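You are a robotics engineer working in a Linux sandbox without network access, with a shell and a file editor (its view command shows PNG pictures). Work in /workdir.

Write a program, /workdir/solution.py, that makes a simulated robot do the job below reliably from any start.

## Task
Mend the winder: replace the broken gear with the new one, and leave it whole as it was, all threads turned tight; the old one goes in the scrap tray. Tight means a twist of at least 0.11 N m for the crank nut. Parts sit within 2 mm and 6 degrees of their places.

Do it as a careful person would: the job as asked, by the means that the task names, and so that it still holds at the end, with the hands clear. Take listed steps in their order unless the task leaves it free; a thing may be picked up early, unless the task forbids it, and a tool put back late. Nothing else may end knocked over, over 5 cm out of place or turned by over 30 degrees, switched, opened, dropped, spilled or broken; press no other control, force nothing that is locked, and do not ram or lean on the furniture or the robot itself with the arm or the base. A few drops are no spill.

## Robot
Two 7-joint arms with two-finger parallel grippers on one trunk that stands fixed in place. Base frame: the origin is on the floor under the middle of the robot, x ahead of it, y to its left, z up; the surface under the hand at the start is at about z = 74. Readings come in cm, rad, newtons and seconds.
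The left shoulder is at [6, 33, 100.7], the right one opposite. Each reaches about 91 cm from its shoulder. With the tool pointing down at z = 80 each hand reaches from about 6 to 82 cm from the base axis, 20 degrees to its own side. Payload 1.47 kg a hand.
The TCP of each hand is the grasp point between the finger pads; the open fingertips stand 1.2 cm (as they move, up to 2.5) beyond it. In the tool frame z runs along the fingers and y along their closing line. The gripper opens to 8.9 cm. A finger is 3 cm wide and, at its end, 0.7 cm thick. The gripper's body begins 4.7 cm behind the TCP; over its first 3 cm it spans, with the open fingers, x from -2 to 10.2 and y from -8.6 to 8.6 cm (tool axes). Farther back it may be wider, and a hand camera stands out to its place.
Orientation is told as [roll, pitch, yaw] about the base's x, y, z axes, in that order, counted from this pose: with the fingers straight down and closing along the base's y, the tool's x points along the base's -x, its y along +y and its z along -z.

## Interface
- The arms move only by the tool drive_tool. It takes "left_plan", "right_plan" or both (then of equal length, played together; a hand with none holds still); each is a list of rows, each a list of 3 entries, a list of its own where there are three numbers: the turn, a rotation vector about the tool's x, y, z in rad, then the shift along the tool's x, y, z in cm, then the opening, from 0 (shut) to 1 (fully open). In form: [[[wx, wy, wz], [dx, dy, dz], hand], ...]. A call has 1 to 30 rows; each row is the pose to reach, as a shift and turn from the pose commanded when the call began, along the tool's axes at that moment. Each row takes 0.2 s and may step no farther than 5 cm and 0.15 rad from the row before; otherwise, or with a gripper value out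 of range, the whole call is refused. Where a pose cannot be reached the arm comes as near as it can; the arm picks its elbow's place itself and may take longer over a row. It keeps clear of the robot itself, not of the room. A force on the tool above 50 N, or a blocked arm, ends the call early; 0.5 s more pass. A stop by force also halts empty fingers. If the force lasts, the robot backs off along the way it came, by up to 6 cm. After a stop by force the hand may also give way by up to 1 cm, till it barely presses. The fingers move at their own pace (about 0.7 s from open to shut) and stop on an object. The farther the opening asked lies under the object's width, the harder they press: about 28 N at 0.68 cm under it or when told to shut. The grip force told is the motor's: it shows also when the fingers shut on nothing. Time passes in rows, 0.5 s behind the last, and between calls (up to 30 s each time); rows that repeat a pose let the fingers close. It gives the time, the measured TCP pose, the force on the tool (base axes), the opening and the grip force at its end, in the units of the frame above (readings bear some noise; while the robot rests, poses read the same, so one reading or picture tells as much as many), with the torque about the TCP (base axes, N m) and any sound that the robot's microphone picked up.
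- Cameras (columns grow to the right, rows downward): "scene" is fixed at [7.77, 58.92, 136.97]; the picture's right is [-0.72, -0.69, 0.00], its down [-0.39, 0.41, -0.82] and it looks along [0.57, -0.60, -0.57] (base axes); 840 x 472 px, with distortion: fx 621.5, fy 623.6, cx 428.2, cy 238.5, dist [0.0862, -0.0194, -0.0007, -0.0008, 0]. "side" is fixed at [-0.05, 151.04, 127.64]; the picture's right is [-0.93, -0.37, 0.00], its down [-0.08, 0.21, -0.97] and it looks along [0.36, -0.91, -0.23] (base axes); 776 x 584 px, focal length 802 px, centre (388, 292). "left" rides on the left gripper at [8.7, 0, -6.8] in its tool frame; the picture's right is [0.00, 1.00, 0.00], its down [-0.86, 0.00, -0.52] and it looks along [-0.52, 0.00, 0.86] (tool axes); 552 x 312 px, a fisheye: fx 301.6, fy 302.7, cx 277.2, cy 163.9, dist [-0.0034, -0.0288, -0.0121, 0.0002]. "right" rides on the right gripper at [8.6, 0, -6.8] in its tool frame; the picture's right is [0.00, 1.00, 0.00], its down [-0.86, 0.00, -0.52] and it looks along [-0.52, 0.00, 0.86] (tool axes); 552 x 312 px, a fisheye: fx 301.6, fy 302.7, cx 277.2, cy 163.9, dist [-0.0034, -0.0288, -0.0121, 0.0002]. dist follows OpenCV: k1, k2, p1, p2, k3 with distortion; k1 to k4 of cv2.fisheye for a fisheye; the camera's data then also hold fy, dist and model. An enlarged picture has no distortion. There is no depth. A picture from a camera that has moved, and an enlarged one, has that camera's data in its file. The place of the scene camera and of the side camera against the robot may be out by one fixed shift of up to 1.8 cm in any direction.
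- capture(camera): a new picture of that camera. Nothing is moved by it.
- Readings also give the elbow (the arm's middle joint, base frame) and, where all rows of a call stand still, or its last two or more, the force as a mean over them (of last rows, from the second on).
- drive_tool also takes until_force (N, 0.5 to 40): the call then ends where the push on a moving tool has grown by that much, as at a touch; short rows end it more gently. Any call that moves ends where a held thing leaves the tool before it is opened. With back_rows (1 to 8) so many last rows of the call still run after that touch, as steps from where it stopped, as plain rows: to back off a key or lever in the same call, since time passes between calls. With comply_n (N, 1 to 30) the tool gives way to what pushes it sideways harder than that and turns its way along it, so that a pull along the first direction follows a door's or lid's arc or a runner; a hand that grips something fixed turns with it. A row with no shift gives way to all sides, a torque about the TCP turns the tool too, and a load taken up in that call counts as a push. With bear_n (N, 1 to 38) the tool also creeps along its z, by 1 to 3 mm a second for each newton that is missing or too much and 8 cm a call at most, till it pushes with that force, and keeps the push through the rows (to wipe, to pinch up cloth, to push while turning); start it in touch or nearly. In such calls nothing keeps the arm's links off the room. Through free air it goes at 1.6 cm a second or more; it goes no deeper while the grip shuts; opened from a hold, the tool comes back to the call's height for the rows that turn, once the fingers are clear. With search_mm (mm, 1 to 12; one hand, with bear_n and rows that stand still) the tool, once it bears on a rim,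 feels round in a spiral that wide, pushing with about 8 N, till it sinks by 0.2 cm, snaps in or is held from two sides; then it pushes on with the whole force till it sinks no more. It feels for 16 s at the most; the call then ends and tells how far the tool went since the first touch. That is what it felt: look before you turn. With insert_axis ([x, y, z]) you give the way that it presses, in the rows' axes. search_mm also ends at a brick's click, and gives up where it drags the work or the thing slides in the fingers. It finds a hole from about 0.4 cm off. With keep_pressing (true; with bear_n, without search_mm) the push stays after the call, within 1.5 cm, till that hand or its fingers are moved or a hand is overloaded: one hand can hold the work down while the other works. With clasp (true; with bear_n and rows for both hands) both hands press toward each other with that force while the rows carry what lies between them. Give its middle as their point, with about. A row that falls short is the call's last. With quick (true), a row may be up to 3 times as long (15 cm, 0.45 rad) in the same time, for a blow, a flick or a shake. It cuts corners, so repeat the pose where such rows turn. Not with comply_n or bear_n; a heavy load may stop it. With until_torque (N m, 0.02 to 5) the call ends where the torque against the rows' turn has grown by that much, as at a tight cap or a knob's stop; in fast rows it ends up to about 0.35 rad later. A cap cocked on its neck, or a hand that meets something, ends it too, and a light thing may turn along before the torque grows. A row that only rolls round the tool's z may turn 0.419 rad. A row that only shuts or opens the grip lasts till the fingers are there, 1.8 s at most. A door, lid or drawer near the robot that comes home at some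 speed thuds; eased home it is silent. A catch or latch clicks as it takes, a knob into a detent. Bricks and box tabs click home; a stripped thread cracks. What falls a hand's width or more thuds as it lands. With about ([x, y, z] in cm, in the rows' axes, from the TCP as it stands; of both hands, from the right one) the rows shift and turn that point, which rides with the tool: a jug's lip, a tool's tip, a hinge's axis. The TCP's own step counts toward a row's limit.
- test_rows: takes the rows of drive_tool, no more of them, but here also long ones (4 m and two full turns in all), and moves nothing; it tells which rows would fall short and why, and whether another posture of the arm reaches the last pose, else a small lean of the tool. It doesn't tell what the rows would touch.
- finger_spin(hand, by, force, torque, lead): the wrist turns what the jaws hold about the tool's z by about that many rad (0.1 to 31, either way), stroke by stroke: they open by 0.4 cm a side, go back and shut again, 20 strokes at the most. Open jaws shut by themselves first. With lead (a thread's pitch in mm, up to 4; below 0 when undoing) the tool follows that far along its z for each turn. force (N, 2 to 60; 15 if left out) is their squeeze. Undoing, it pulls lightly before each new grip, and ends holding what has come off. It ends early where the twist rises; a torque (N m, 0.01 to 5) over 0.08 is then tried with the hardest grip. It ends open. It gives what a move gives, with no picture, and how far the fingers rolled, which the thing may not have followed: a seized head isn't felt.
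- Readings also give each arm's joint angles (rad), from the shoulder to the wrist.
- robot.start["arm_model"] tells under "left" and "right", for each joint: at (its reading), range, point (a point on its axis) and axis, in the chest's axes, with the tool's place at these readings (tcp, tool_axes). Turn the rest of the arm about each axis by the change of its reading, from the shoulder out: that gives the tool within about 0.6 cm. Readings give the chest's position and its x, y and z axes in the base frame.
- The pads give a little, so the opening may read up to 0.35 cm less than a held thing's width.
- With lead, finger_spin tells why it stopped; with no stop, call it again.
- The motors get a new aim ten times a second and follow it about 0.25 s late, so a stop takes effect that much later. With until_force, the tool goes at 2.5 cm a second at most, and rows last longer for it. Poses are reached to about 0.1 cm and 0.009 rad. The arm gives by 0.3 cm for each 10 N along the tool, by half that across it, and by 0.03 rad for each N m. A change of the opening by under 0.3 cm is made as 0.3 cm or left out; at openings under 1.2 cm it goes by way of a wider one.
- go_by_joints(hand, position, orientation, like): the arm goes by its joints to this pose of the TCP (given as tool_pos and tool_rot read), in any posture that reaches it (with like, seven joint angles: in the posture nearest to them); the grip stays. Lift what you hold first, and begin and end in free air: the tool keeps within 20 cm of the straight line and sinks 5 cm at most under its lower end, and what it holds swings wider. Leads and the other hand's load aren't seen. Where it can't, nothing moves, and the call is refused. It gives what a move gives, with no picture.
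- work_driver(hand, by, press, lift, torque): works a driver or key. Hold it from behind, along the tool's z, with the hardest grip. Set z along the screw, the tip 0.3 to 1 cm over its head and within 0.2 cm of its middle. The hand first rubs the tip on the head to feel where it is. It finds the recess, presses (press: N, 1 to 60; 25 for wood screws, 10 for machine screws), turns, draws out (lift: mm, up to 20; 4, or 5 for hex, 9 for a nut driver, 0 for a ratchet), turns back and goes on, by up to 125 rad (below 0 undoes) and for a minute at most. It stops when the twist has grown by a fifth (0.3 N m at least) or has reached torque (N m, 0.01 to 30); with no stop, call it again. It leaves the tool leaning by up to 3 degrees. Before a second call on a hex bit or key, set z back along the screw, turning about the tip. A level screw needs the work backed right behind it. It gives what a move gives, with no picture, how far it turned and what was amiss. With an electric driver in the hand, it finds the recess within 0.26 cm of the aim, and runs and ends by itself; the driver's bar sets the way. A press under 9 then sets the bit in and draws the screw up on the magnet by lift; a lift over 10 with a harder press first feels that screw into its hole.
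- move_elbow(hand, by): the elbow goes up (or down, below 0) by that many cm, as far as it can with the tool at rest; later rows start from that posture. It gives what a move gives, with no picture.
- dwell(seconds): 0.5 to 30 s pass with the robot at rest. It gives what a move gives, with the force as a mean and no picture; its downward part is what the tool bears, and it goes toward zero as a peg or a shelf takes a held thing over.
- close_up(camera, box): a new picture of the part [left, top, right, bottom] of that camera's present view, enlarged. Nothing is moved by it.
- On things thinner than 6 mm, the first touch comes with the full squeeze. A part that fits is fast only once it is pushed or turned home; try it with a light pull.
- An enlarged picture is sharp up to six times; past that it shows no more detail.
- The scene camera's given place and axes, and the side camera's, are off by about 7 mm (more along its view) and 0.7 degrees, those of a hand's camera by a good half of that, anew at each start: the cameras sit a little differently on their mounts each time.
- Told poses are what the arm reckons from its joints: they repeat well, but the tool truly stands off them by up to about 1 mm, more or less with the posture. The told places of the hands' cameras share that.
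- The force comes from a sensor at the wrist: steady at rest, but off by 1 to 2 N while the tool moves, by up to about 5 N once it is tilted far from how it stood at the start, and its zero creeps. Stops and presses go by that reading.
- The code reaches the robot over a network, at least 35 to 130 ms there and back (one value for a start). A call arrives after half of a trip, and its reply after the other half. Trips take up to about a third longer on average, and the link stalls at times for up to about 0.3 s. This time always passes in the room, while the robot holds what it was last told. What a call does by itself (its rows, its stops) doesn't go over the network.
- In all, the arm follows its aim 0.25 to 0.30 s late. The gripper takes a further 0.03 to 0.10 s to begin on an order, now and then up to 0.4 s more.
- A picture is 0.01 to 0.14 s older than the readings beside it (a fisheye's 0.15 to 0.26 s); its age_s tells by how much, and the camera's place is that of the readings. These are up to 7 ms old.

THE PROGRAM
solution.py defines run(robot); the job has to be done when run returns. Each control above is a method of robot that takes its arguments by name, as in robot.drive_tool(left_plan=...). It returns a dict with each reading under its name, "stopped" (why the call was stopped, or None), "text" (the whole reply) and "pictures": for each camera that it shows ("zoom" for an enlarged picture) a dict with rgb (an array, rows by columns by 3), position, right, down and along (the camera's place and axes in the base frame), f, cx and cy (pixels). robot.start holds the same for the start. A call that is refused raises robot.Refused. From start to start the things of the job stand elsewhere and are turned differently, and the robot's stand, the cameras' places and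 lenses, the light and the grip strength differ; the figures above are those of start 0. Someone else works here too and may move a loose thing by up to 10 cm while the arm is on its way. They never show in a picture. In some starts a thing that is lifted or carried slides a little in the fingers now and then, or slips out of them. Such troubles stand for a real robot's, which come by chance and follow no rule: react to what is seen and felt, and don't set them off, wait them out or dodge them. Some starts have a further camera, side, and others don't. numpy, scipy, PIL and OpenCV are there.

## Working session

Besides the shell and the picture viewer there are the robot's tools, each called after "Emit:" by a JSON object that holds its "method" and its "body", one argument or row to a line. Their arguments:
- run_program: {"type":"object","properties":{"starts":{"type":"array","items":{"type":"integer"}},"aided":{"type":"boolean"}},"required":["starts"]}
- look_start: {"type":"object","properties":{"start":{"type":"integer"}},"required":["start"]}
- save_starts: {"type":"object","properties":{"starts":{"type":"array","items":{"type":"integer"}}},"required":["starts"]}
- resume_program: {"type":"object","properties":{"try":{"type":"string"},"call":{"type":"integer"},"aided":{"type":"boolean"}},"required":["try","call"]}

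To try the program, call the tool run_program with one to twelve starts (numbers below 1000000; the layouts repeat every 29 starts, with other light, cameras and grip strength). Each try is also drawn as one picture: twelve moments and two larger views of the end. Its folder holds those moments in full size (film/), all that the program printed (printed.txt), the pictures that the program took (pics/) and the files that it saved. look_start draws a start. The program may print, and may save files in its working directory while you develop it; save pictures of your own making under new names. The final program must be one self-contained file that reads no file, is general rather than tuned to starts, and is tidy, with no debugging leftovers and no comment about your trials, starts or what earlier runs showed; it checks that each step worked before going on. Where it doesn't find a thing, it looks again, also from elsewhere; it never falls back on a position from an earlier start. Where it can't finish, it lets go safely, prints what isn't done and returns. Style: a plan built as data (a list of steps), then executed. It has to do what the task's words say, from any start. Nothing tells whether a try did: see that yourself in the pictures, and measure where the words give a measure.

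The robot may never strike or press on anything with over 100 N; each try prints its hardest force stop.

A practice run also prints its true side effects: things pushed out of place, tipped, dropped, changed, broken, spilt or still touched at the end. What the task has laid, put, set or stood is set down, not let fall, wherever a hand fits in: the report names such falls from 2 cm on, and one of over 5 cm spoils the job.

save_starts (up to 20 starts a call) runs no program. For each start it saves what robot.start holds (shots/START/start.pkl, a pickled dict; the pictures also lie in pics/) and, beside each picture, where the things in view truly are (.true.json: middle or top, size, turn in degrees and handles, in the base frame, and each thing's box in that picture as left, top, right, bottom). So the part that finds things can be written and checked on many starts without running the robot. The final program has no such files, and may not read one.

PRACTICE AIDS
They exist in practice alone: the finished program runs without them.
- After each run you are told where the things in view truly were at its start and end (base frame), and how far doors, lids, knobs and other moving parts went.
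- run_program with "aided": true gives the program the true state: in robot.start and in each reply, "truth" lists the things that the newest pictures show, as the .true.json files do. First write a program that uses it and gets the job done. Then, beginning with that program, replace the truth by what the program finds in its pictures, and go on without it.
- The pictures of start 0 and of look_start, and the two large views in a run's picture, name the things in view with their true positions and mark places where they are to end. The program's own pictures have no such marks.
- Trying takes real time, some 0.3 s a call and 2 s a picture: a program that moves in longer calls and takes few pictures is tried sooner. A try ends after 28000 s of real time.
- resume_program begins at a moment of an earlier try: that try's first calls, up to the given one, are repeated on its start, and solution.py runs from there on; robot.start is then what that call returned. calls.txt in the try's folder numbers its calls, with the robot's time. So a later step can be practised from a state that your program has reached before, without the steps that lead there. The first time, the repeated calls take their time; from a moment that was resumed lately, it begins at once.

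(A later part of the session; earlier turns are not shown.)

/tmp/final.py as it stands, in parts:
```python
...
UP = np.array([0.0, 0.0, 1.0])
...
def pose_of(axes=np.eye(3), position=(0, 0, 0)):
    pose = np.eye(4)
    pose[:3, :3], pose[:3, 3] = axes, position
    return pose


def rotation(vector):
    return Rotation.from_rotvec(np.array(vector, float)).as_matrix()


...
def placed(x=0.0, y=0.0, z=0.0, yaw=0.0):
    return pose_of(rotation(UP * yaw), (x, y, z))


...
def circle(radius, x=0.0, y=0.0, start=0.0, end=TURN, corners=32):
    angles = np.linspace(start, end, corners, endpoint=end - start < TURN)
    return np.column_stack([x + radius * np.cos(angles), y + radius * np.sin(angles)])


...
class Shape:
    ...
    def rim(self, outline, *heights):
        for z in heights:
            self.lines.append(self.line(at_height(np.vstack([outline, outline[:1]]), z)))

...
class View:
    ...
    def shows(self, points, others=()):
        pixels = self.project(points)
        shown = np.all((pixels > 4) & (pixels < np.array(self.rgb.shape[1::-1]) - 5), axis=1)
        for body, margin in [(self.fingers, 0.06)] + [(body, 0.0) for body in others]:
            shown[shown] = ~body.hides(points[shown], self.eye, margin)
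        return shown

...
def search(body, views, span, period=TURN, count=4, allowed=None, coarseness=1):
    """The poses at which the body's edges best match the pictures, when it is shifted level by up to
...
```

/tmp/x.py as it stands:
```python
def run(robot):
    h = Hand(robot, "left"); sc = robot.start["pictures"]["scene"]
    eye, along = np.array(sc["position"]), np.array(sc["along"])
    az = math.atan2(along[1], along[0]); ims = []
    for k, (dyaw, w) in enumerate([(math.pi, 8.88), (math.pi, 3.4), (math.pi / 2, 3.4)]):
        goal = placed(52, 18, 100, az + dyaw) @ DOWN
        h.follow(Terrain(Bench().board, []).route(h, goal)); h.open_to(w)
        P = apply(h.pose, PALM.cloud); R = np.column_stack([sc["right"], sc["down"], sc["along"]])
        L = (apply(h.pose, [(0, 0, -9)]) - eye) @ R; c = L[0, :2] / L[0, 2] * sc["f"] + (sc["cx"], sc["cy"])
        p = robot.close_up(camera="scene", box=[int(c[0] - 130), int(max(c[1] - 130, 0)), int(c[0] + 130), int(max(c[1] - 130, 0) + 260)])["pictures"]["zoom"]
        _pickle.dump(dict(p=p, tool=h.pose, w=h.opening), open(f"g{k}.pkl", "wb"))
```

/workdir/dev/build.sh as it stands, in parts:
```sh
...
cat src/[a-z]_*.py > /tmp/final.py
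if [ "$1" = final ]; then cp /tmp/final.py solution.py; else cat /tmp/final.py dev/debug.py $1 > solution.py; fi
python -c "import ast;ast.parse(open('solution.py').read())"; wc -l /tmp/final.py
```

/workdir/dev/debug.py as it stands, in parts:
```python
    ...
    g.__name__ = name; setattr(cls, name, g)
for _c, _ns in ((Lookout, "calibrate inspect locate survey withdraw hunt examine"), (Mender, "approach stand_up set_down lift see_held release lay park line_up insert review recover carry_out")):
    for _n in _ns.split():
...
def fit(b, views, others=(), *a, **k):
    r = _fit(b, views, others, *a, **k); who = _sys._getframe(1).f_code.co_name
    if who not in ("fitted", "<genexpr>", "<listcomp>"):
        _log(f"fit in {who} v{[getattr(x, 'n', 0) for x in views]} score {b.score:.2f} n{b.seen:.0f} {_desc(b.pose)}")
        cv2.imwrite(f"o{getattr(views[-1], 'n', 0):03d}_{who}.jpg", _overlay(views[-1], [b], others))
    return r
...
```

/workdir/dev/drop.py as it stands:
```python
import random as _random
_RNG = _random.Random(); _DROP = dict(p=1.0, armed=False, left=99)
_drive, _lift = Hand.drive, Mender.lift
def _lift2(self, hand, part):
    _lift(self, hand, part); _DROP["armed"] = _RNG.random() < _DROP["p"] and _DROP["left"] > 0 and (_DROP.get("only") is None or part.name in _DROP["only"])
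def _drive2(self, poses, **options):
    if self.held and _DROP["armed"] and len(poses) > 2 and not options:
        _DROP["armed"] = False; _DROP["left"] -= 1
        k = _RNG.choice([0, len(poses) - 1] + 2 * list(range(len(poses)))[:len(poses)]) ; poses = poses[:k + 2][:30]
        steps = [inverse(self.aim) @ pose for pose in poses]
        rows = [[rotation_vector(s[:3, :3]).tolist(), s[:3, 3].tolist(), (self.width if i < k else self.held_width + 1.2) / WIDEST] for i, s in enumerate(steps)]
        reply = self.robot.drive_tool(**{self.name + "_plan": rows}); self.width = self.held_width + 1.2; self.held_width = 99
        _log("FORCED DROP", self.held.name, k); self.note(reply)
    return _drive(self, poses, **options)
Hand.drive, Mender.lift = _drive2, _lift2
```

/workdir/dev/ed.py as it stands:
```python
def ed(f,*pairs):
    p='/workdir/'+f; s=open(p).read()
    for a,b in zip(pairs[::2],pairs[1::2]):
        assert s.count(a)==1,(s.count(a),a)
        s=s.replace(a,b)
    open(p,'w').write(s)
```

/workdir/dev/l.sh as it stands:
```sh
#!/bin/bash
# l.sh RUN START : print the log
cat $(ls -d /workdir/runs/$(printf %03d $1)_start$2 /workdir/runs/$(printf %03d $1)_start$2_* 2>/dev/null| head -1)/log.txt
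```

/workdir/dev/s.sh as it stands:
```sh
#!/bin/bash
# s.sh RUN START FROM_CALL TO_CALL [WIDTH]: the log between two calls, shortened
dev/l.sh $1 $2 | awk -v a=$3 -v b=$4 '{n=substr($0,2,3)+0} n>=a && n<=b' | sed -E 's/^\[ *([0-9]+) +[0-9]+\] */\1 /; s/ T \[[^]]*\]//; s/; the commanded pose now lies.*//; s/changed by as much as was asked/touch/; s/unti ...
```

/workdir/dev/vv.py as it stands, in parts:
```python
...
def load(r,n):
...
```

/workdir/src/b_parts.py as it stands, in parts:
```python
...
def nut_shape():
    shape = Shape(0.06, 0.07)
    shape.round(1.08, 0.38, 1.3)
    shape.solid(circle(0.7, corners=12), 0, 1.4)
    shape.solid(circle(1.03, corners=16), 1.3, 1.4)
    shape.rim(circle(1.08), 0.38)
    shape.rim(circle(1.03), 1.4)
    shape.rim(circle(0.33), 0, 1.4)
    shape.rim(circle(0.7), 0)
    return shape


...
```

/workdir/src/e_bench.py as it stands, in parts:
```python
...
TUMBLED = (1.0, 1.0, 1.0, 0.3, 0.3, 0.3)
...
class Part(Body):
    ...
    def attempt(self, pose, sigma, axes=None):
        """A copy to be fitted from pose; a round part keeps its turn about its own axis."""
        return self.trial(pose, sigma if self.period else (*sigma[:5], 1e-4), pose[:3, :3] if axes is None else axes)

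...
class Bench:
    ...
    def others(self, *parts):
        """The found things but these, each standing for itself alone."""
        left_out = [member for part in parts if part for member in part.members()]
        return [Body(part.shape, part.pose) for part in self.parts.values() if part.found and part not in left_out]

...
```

```bash
cd /workdir; dev/s.sh 26 12 290 341 230 | grep -v "^[0-9]* \. " | head -30; python dev/vv.py 26.12 3 500 71 72 73 o71 o73 85
```

```text
300 release left nut
303 = nut [58.12 4.82 80.24] y-119.2 t0.0 seat [0. 0. 0.] | err [ 1.02 -5.08  1.94] dyaw 38.8 tilt 180
303 review nut
307 fit winder v[67, 68] (False,) score 0.50 n2089 flat [58.12 4.88 74.86] y-119.0 t0.1 | err [-0.    0.07  0.06] dyaw -0.0 tilt 0 0.8s
307 fit nut v[67, 68] (False,) score 0.19 n467 free [58.47 4.94 80.24] y-119.2 t3.6 | err [ 1.38 -4.92  1.94] dyaw 38.8 tilt 180 0.2s
307 locate nut
307 inspect nut
309 fit nut v[69] (False,) score 0.27 n233 free [57.90 4.77 80.04] y-119.2 t7.4 | err [ 0.89 -5.15  1.74] dyaw 38.8 tilt 180 0.1s
311 fit nut v[69, 70] (True,) score 0.44 n390 free [58.07 5.17 79.39] y-119.2 t8.3 | err [ 1.   -4.82  1.09] dyaw 38.8 tilt 180 0.8s
311 hunt nut
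314 sight nut v[71] [58.12  4.82 76.09] 2s 0.63 [57.21 9.61 78.36] y-153.2 t20.9 | err [-0.01 -0.08  0.01] dyaw 4.8 tilt 180 next 0.57/t173 0.56/t173
314 examine nut
318 fit in sightings v[72, 73] score 0.38 n404 [56.92 10.28 79.67] y-171.9 t33.4
318 fit in sightings v[72, 73] score 0.37 n394 [56.92 10.27 79.66] y-163.1 t33.4
318 fit in sightings v[72, 73] score 0.65 n449 [57.11 9.82 77.98] y-0.0 t1.7
318 fit in sightings v[72, 73] score 0.40 n531 [56.90 10.22 79.72] y66.0 t152.7
318 fit in sightings v[72, 73] score 0.40 n535 [56.89 10.22 79.73] y45.9 t152.4
318 fit in sightings v[72, 73] score 0.59 n502 [57.09 9.79 79.66] y120.4 t179.5
318 fit in sightings v[72, 73] score 0.42 n424 [57.19 9.28 78.23] y-172.4 t33.6
318 fit in sightings v[72, 73] score 0.35 n378 [56.93 10.20 79.51] y-148.1 t31.8
318 fit in sightings v[72, 73] score 0.39 n410 [57.20 9.26 78.22] y179.6 t33.5
318 fit in sightings v[72, 73] score 0.60 n502 [57.09 9.80 79.66] y62.0 t179.4
318 fit in sightings v[72, 73] score 0.58 n502 [57.09 9.80 79.66] y43.8 t179.5
318 fit in sightings v[72, 73] score 0.36 n395 [56.92 10.21 79.51] y173.1 t31.6
318 fit in sightings v[72, 73] score 0.39 n558 [56.57 10.83 80.59] y56.7 t140.5
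318 fit in sightings v[72, 73] score 0.34 n540 [56.87 10.33 79.73] y49.0 t141.0
318 fit in sightings v[72, 73] score 0.59 n502 [57.09 9.80 79.66] y110.1 t179.5
318 fit in sightings v[72, 73] score 0.59 n502 [57.09 9.80 79.66] y-158.2 t179.6
318 fit in sightings v[72, 73] score 0.59 n502 [57.09 9.80 79.66] y144.1 t179.5
318 fit in sightings v[72, 73] score 0.59 n502 [57.09 9.80 79.66] y-134.0 t179.5
```

View /tmp/a.png

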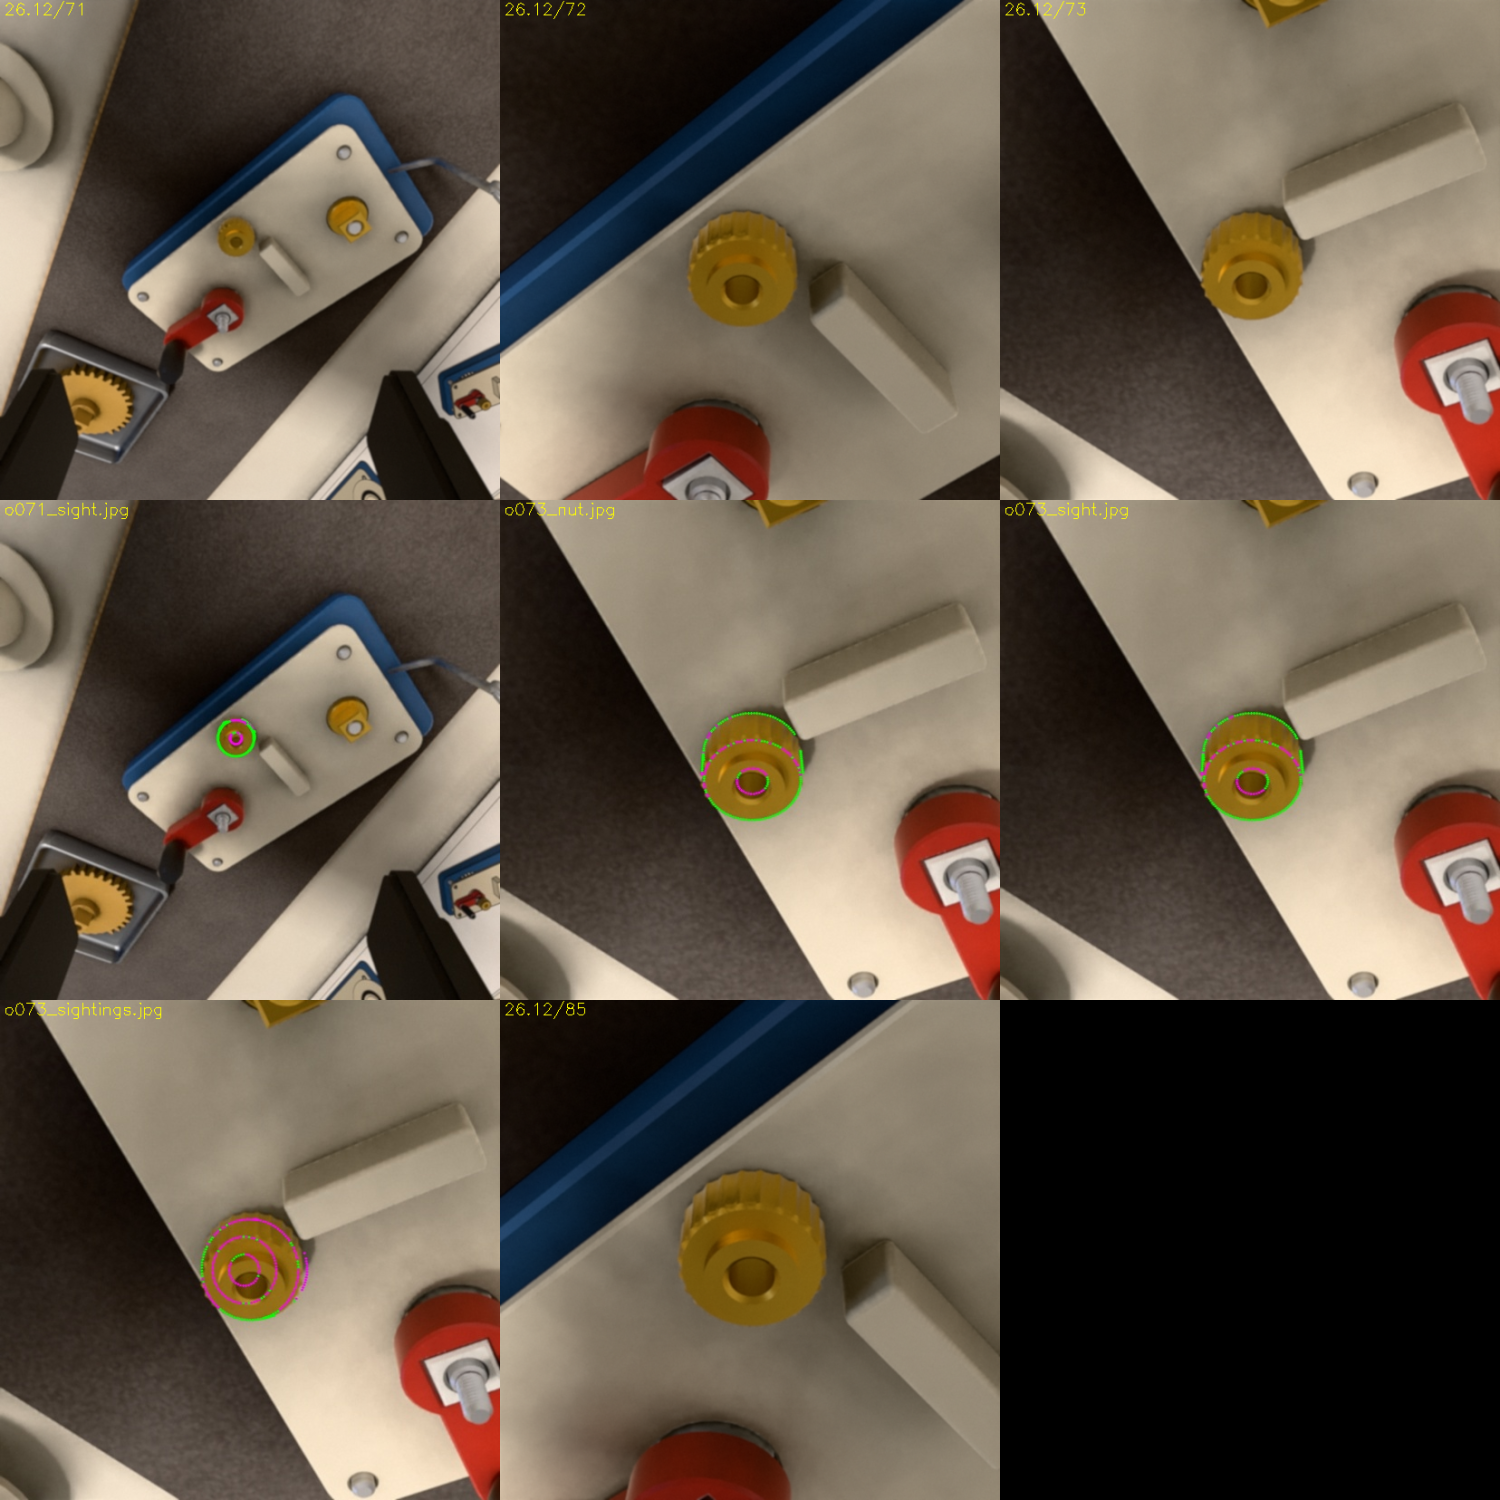

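```bash
cd /workdir; cat dev/h2.py; cat > dev/n1.py <<'EOF'
exec(open('/workdir/dev/vv.py').read().split("if __name__")[0])
import re
S=[]
for d in sorted(glob.glob('/workdir/runs/02[356]_*')):
    r=d.split('/')[-1]; r=f'{int(r[:3])}.{r.split("start")[1]}'
    for l in open(d+'/log.txt'):
        m=re.search(r'(sight|fit) nut v\[([0-9, ]+)\].*?\[(-?[0-9.]+ -?[0-9.]+ -?[0-9.]+)\] y.*tilt (\d+)',l)
        if m and int(m[4]) in (0,1,2,3,178,179,180): S.append((r,tuple(eval(m[2]+',')),int(m[4])))
S=sorted(set(S)); inv=[s for s in S if s[2]>90]; up=[s for s in S if s[2]<90][::6]
def shape(k,hole,collar):
    sh=nut_shape()
    for _ in range(k): sh.rim(circle(hole),0); sh.rim(circle(0.33),1.4)
    return sh
def one(s):
    r,ns,tilt=s; V=[load(r,n) for n in ns]; t=V[-1].truth.get('crank nut'); b=V[-1].bench; nut=b.parts['nut']; c=np.array(t['centre']); out=[]
    if not all(v.shows(c[None]+UP).all() for v in V): return None
    for sh in (shape(0,.33,0),shape(2,.33,0),shape(2,.36,0)):
        nut.shape=sh; e=[]
        for flip in (0,1):
            C=[fit(nut.attempt(placed(*c)@placed(z=dz)@pose_of(rotation([math.pi*flip,0,0]))@placed(z=-.7),TUMBLED),V,b.others(nut),.35) for dz in (0,.35,-.35)]
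            e.append(max(C,key=lambda q:q.evidence))
        g,w=(e[1],e[0]) if tilt>90 else e
        out.append(f'{g.evidence:4.0f}/{w.evidence:4.0f} {g.score:.2f}/{w.score:.2f}'+('!' if g.evidence<1.1*w.evidence else ' '))
    return f'{r:6} {str(ns):12} {tilt:3} '+'  '.join(out)
import multiprocessing as mp; cv2.setNumThreads(1)
with mp.Pool(2) as P:
    for o in P.imap(one,inv[::2]+up):
        if o: print(o)
EOF
python dev/n1.py
```

```text
exec(open('/workdir/dev/vv.py').read().split("if __name__")[0])
class L(Lookout):
    def __init__(s,b): s.bench=b
MID={'new gear':(0,0,1.64),'broken gear':(0,0,1.64)}
def one(r):
    name,st,n1,n2,c,t,tilt,_=r; out=f's{st} z{t[2]:.1f} t{tilt}:'
    V=[load(f'25.{st}',n) for n in (n1,n2)]; b=V[0].bench; p=b.parts[name]; b.unmount(p); t0=time.process_time()
    if np.abs(t-c)[:2].max()>10: return out+' far'
    S=L(b).sightings(p,V,t+(0.7,-0.6,0),3); cc=Body(p.shape).corners(); mid=MID.get(name,(cc.min(0)+cc.max(0))/2)
    E=[np.linalg.norm(apply(s.pose,mid)-t) for s in S]; ok=[e<1.2 and abs(math.degrees(tilt_of(s.pose))-tilt)<12 for e,s in zip(E,S)]
    i=ok.index(True) if any(ok) else -1
    return out+f' {"OK" if i==0 else "--" if i<0 else i} '+(f'{S[max(i,0)].score:.2f} e{E[max(i,0)]:.1f} t{math.degrees(tilt_of(S[max(i,0)].pose)):.0f}' if S else '')+f' ev {S[max(i,0)].evidence if S else 0:.0f} f{max([s.evidence for s,o in zip(S,ok) if not o]+[0]):.0f} {time.process_time()-t0:.0f}s'
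if __name__=='__main__':
    import multiprocessing as mp; cv2.setNumThreads(1)
    R=[r for r in pickle.load(open('/workdir/dev/samples.pkl','rb')) if r[0].replace(' ','') in sys.argv[1:]]
    with mp.Pool(2) as P:
        for r,o in zip(R,P.imap(one,R)): print(r[0][:6],o,flush=True)
26.11  (56,)        180  126/ 108 0.73/0.76    133/ 128 0.67/0.72!   162/ 128 0.74/0.72 
26.11  (59,)        180  113/ 127 0.69/0.84!   154/ 139 0.73/0.76    151/ 139 0.71/0.76!
26.11  (61,)        180  130/ 122 0.75/0.83!   166/ 127 0.76/0.72    169/ 127 0.76/0.72 
26.11  (63,)        180  118/ 122 0.70/0.82!   154/ 126 0.73/0.71    150/ 126 0.71/0.71 
26.11  (65,)        180  133/ 121 0.76/0.82!   172/ 124 0.78/0.71    175/ 124 0.78/0.71 
26.11  (67,)        180  115/ 119 0.69/0.81!   148/ 129 0.71/0.72    148/ 129 0.71/0.72 
26.11  (69,)        180  133/ 117 0.76/0.80    171/ 116 0.77/0.68    175/ 116 0.78/0.68 
26.11  (71,)        180  117/ 124 0.70/0.83!   150/ 127 0.72/0.72    150/ 127 0.71/0.72 
26.11  (73,)        180  133/ 123 0.76/0.83!   167/ 130 0.76/0.73    175/ 130 0.78/0.73 
26.11  (75,)        180  118/ 128 0.71/0.85!   156/ 132 0.73/0.73    155/ 132 0.72/0.73 
26.11  (77,)        180  130/ 118 0.75/0.80    170/ 123 0.77/0.71    174/ 123 0.78/0.71 
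26.12  (67, 68)     180  134/ 110 0.57/0.62    200/ 168 0.61/0.59    199/ 168 0.61/0.59 
26.12  (72, 73)     180  146/ 159 0.59/0.65!   206/ 177 0.62/0.60    204/ 177 0.61/0.60 
26.12  (74, 75)     180  185/ 196 0.67/0.73!   224/ 194 0.65/0.63    238/ 194 0.66/0.63 
26.12  (76, 77)     180  196/ 195 0.67/0.73!   229/ 197 0.64/0.63    231/ 197 0.65/0.63 
26.12  (79,)        180   96/  86 0.68/0.67    126/ 110 0.69/0.66    120/ 110 0.67/0.66!
26.12  (81,)        180  116/ 101 0.70/0.73    130/ 113 0.71/0.67    129/ 113 0.70/0.67 
26.12  (83,)        180   92/  86 0.67/0.67!   118/ 104 0.67/0.64    119/ 104 0.67/0.64 
26.12  (85,)        180   96/ 102 0.69/0.74!   126/ 113 0.70/0.67    125/ 113 0.69/0.67 
26.12  (87,)        180   91/  85 0.66/0.66!   118/ 108 0.67/0.66!   120/ 108 0.67/0.66 
26.12  (89,)        180   94/ 100 0.67/0.73!   123/ 117 0.69/0.68!   123/ 117 0.68/0.68!
26.12  (91,)        180   96/  87 0.68/0.67    122/ 110 0.68/0.66    125/ 110 0.68/0.66 
23.0   (14,)          0  124/  72 0.83/0.54    171/  92 0.87/0.56    171/  74 0.87/0.50 
23.3   (47, 48)       0  198/  84 0.73/0.44    272/  90 0.75/0.43    272/  55 0.75/0.37 
23.5   (44, 45)       0  217/  94 0.77/0.46    290/  62 0.78/0.39    290/  58 0.78/0.38 
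23.7   (43, 44)       0  180/  84 0.72/0.45    254/  94 0.75/0.44    254/  66 0.75/0.39 
26.10  (148,)         0  129/  88 0.86/0.59    177/  91 0.88/0.55    177/  78 0.88/0.51 
26.13  (32,)          0  122/  75 0.82/0.56    170/  93 0.86/0.56    170/  87 0.86/0.54 
26.14  (18,)          0  126/  68 0.84/0.53    174/  79 0.87/0.52    174/  66 0.87/0.48 
26.14  (24,)          0  126/  68 0.84/0.53    174/  84 0.87/0.54    174/  67 0.87/0.48 
26.16  (18,)          0  135/  87 0.88/0.59    182/  99 0.90/0.58    182/  89 0.90/0.54 
26.17  (65,)          0  132/  67 0.86/0.53    179/  98 0.89/0.58    179/  72 0.89/0.50 
26.9   (58,)          0  115/  76 0.80/0.56    174/  85 0.87/0.54    174/  69 0.87/0.49 
```

```bash
cd /workdir; python - <<'EOF'
s=open('dev/n1.py').read()
s=s.replace("""    for _ in range(k): sh.rim(circle(hole),0); sh.rim(circle(0.33),1.4)
""","""    for _ in range(k): sh.rim(circle(hole),0); sh.rim(circle(0.33),1.4)
    if collar&1: sh.rim(circle(0.71),0.37)
    if collar&2: sh.rim(circle(0.42),0)
""").replace("(shape(0,.33,0),shape(2,.33,0),shape(2,.36,0))","(shape(2,.35,1),shape(2,.33,3),shape(4,.35,1))").replace("inv[::2]+up","inv[::3]+up[::2]")
open('dev/n1.py','w').write(s)
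EOF
python dev/n1.py
```

```text
26.11  (56,)        180  176/ 128 0.73/0.72    159/ 128 0.65/0.72    209/ 151 0.73/0.70 
26.11  (59, 60)     180  333/ 265 0.71/0.74    385/ 265 0.73/0.74    399/ 286 0.71/0.68 
26.11  (63,)        180  163/ 126 0.70/0.71    189/ 126 0.72/0.71    196/ 161 0.71/0.73 
26.11  (65, 66)     180  283/ 225 0.65/0.67    337/ 225 0.67/0.67    356/ 274 0.67/0.67 
26.11  (69,)        180  174/ 116 0.72/0.68    203/ 116 0.75/0.68    211/ 167 0.74/0.75 
26.11  (71, 72)     180  332/ 257 0.71/0.72    392/ 257 0.74/0.72    409/ 302 0.72/0.70 
26.11  (75,)        180  157/ 132 0.68/0.73    185/ 132 0.71/0.73    197/ 164 0.71/0.74 
26.11  (77, 78)     180  321/ 263 0.69/0.73    376/ 263 0.72/0.73    391/ 270 0.70/0.66 
26.12  (74,)        180  129/ 109 0.65/0.66    167/ 109 0.71/0.66    173/ 131 0.69/0.65 
26.12  (76, 77)     180  263/ 197 0.66/0.63    327/ 197 0.70/0.63    325/ 228 0.66/0.61 
26.12  (79, 80)     180  240/ 184 0.63/0.62    272/ 184 0.64/0.62    322/ 211 0.67/0.59 
26.12  (83,)        180  123/ 104 0.64/0.64    158/ 104 0.69/0.64    171/ 132 0.69/0.65 
26.12  (85, 86)     180  255/ 182 0.65/0.61    315/ 182 0.69/0.61    335/ 252 0.68/0.64 
26.12  (89,)        180  123/ 117 0.64/0.68!   146/ 117 0.66/0.68    159/ 141 0.67/0.68 
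26.12  (91, 92)     180  253/ 173 0.65/0.60    314/ 173 0.69/0.60    328/ 244 0.67/0.63 
23.0   (14,)          0  171/  69 0.87/0.48    171/  68 0.87/0.45    219/  80 0.89/0.47 
23.5   (44, 45)       0  290/  47 0.78/0.36    290/  80 0.78/0.39    365/  93 0.79/0.40 
26.10  (148,)         0  177/  74 0.88/0.48    177/  81 0.88/0.48    225/  92 0.91/0.49 
26.14  (18,)          0  174/  56 0.87/0.44    174/  56 0.87/0.43    221/  67 0.89/0.44 
26.16  (18,)          0  182/  91 0.90/0.53    182/  96 0.90/0.52    228/ 107 0.91/0.52 
26.9   (58,)          0  174/  64 0.87/0.46    174/  63 0.87/0.44    220/  77 0.89/0.46 
```

```bash
cd /workdir; cat > /tmp/e3.py <<'EOF'
exec(open('/workdir/dev/ed.py').read())
ed('src/b_parts.py',
'''    shape.rim(circle(0.33), 0, 1.4)
    shape.rim(circle(0.7), 0)
''',
'''    shape.rim(circle(0.33), *3 * (0, 1.4))  # counted thrice: the bore tells best which way up it lies
    shape.rim(circle(0.42), 0)
    shape.rim(circle(0.71), 0, 0.37)
''')
ed('dev/debug.py', '"approach stand_up set_down', '"choose_grasp approach stand_up set_down')
EOF
python /tmp/e3.py; cp dev/drop.py /tmp/x.py; echo '_DROP.update(p=0.33, left=4)' >> /tmp/x.py; dev/build.sh /tmp/x.py; python -m pyflakes /tmp/final.py 2>/dev/null; python dev/p1.py 2>&1 | cut -c1-170 | head -8
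```

```text
1734 /tmp/final.py
 0 cone lT22 nut lB11 crank lB11 guard lB20 | scrap l | new g l11 guard l0 crank l0 nut l0 cone l0 3s
 1 cone lT23 nut lB11 crank lB11 guard lB23 | scrap l | new g r0 RELAY guard l0 crank l0 nut l0 cone l0 3s
 2 cone lB39 nut lB12 crank lB18 guard lB21 | scrap l | new g r0* guard l0 crank l0 nut l0 cone l0* 3s
 3 cone lB13 nut lB10 crank lB11 guard lT20 | scrap l | new g r0 guard r0 crank r0 nut l0 cone l0* 2s
 4 cone lT24 nut lB12 crank lB19 guard lT19 | scrap r | new g r0 guard l0 crank l0 nut l0 cone l0 3s
 5 cone lB14 nut lB10 crank lB16 guard lT17 | scrap r | new g r0* guard r0 crank l0 nut l0* cone l0 3s
 6 cone lB12 nut lB11 crank lB11 guard lT20 | scrap l | new g r0 guard r0 crank r0 nut l0 cone l0* 3s
 7 cone lT22 nut lB11 crank lT20 guard lB19 | scrap l | new g r0* guard l0 crank l0 nut l0* cone l0 3s
```

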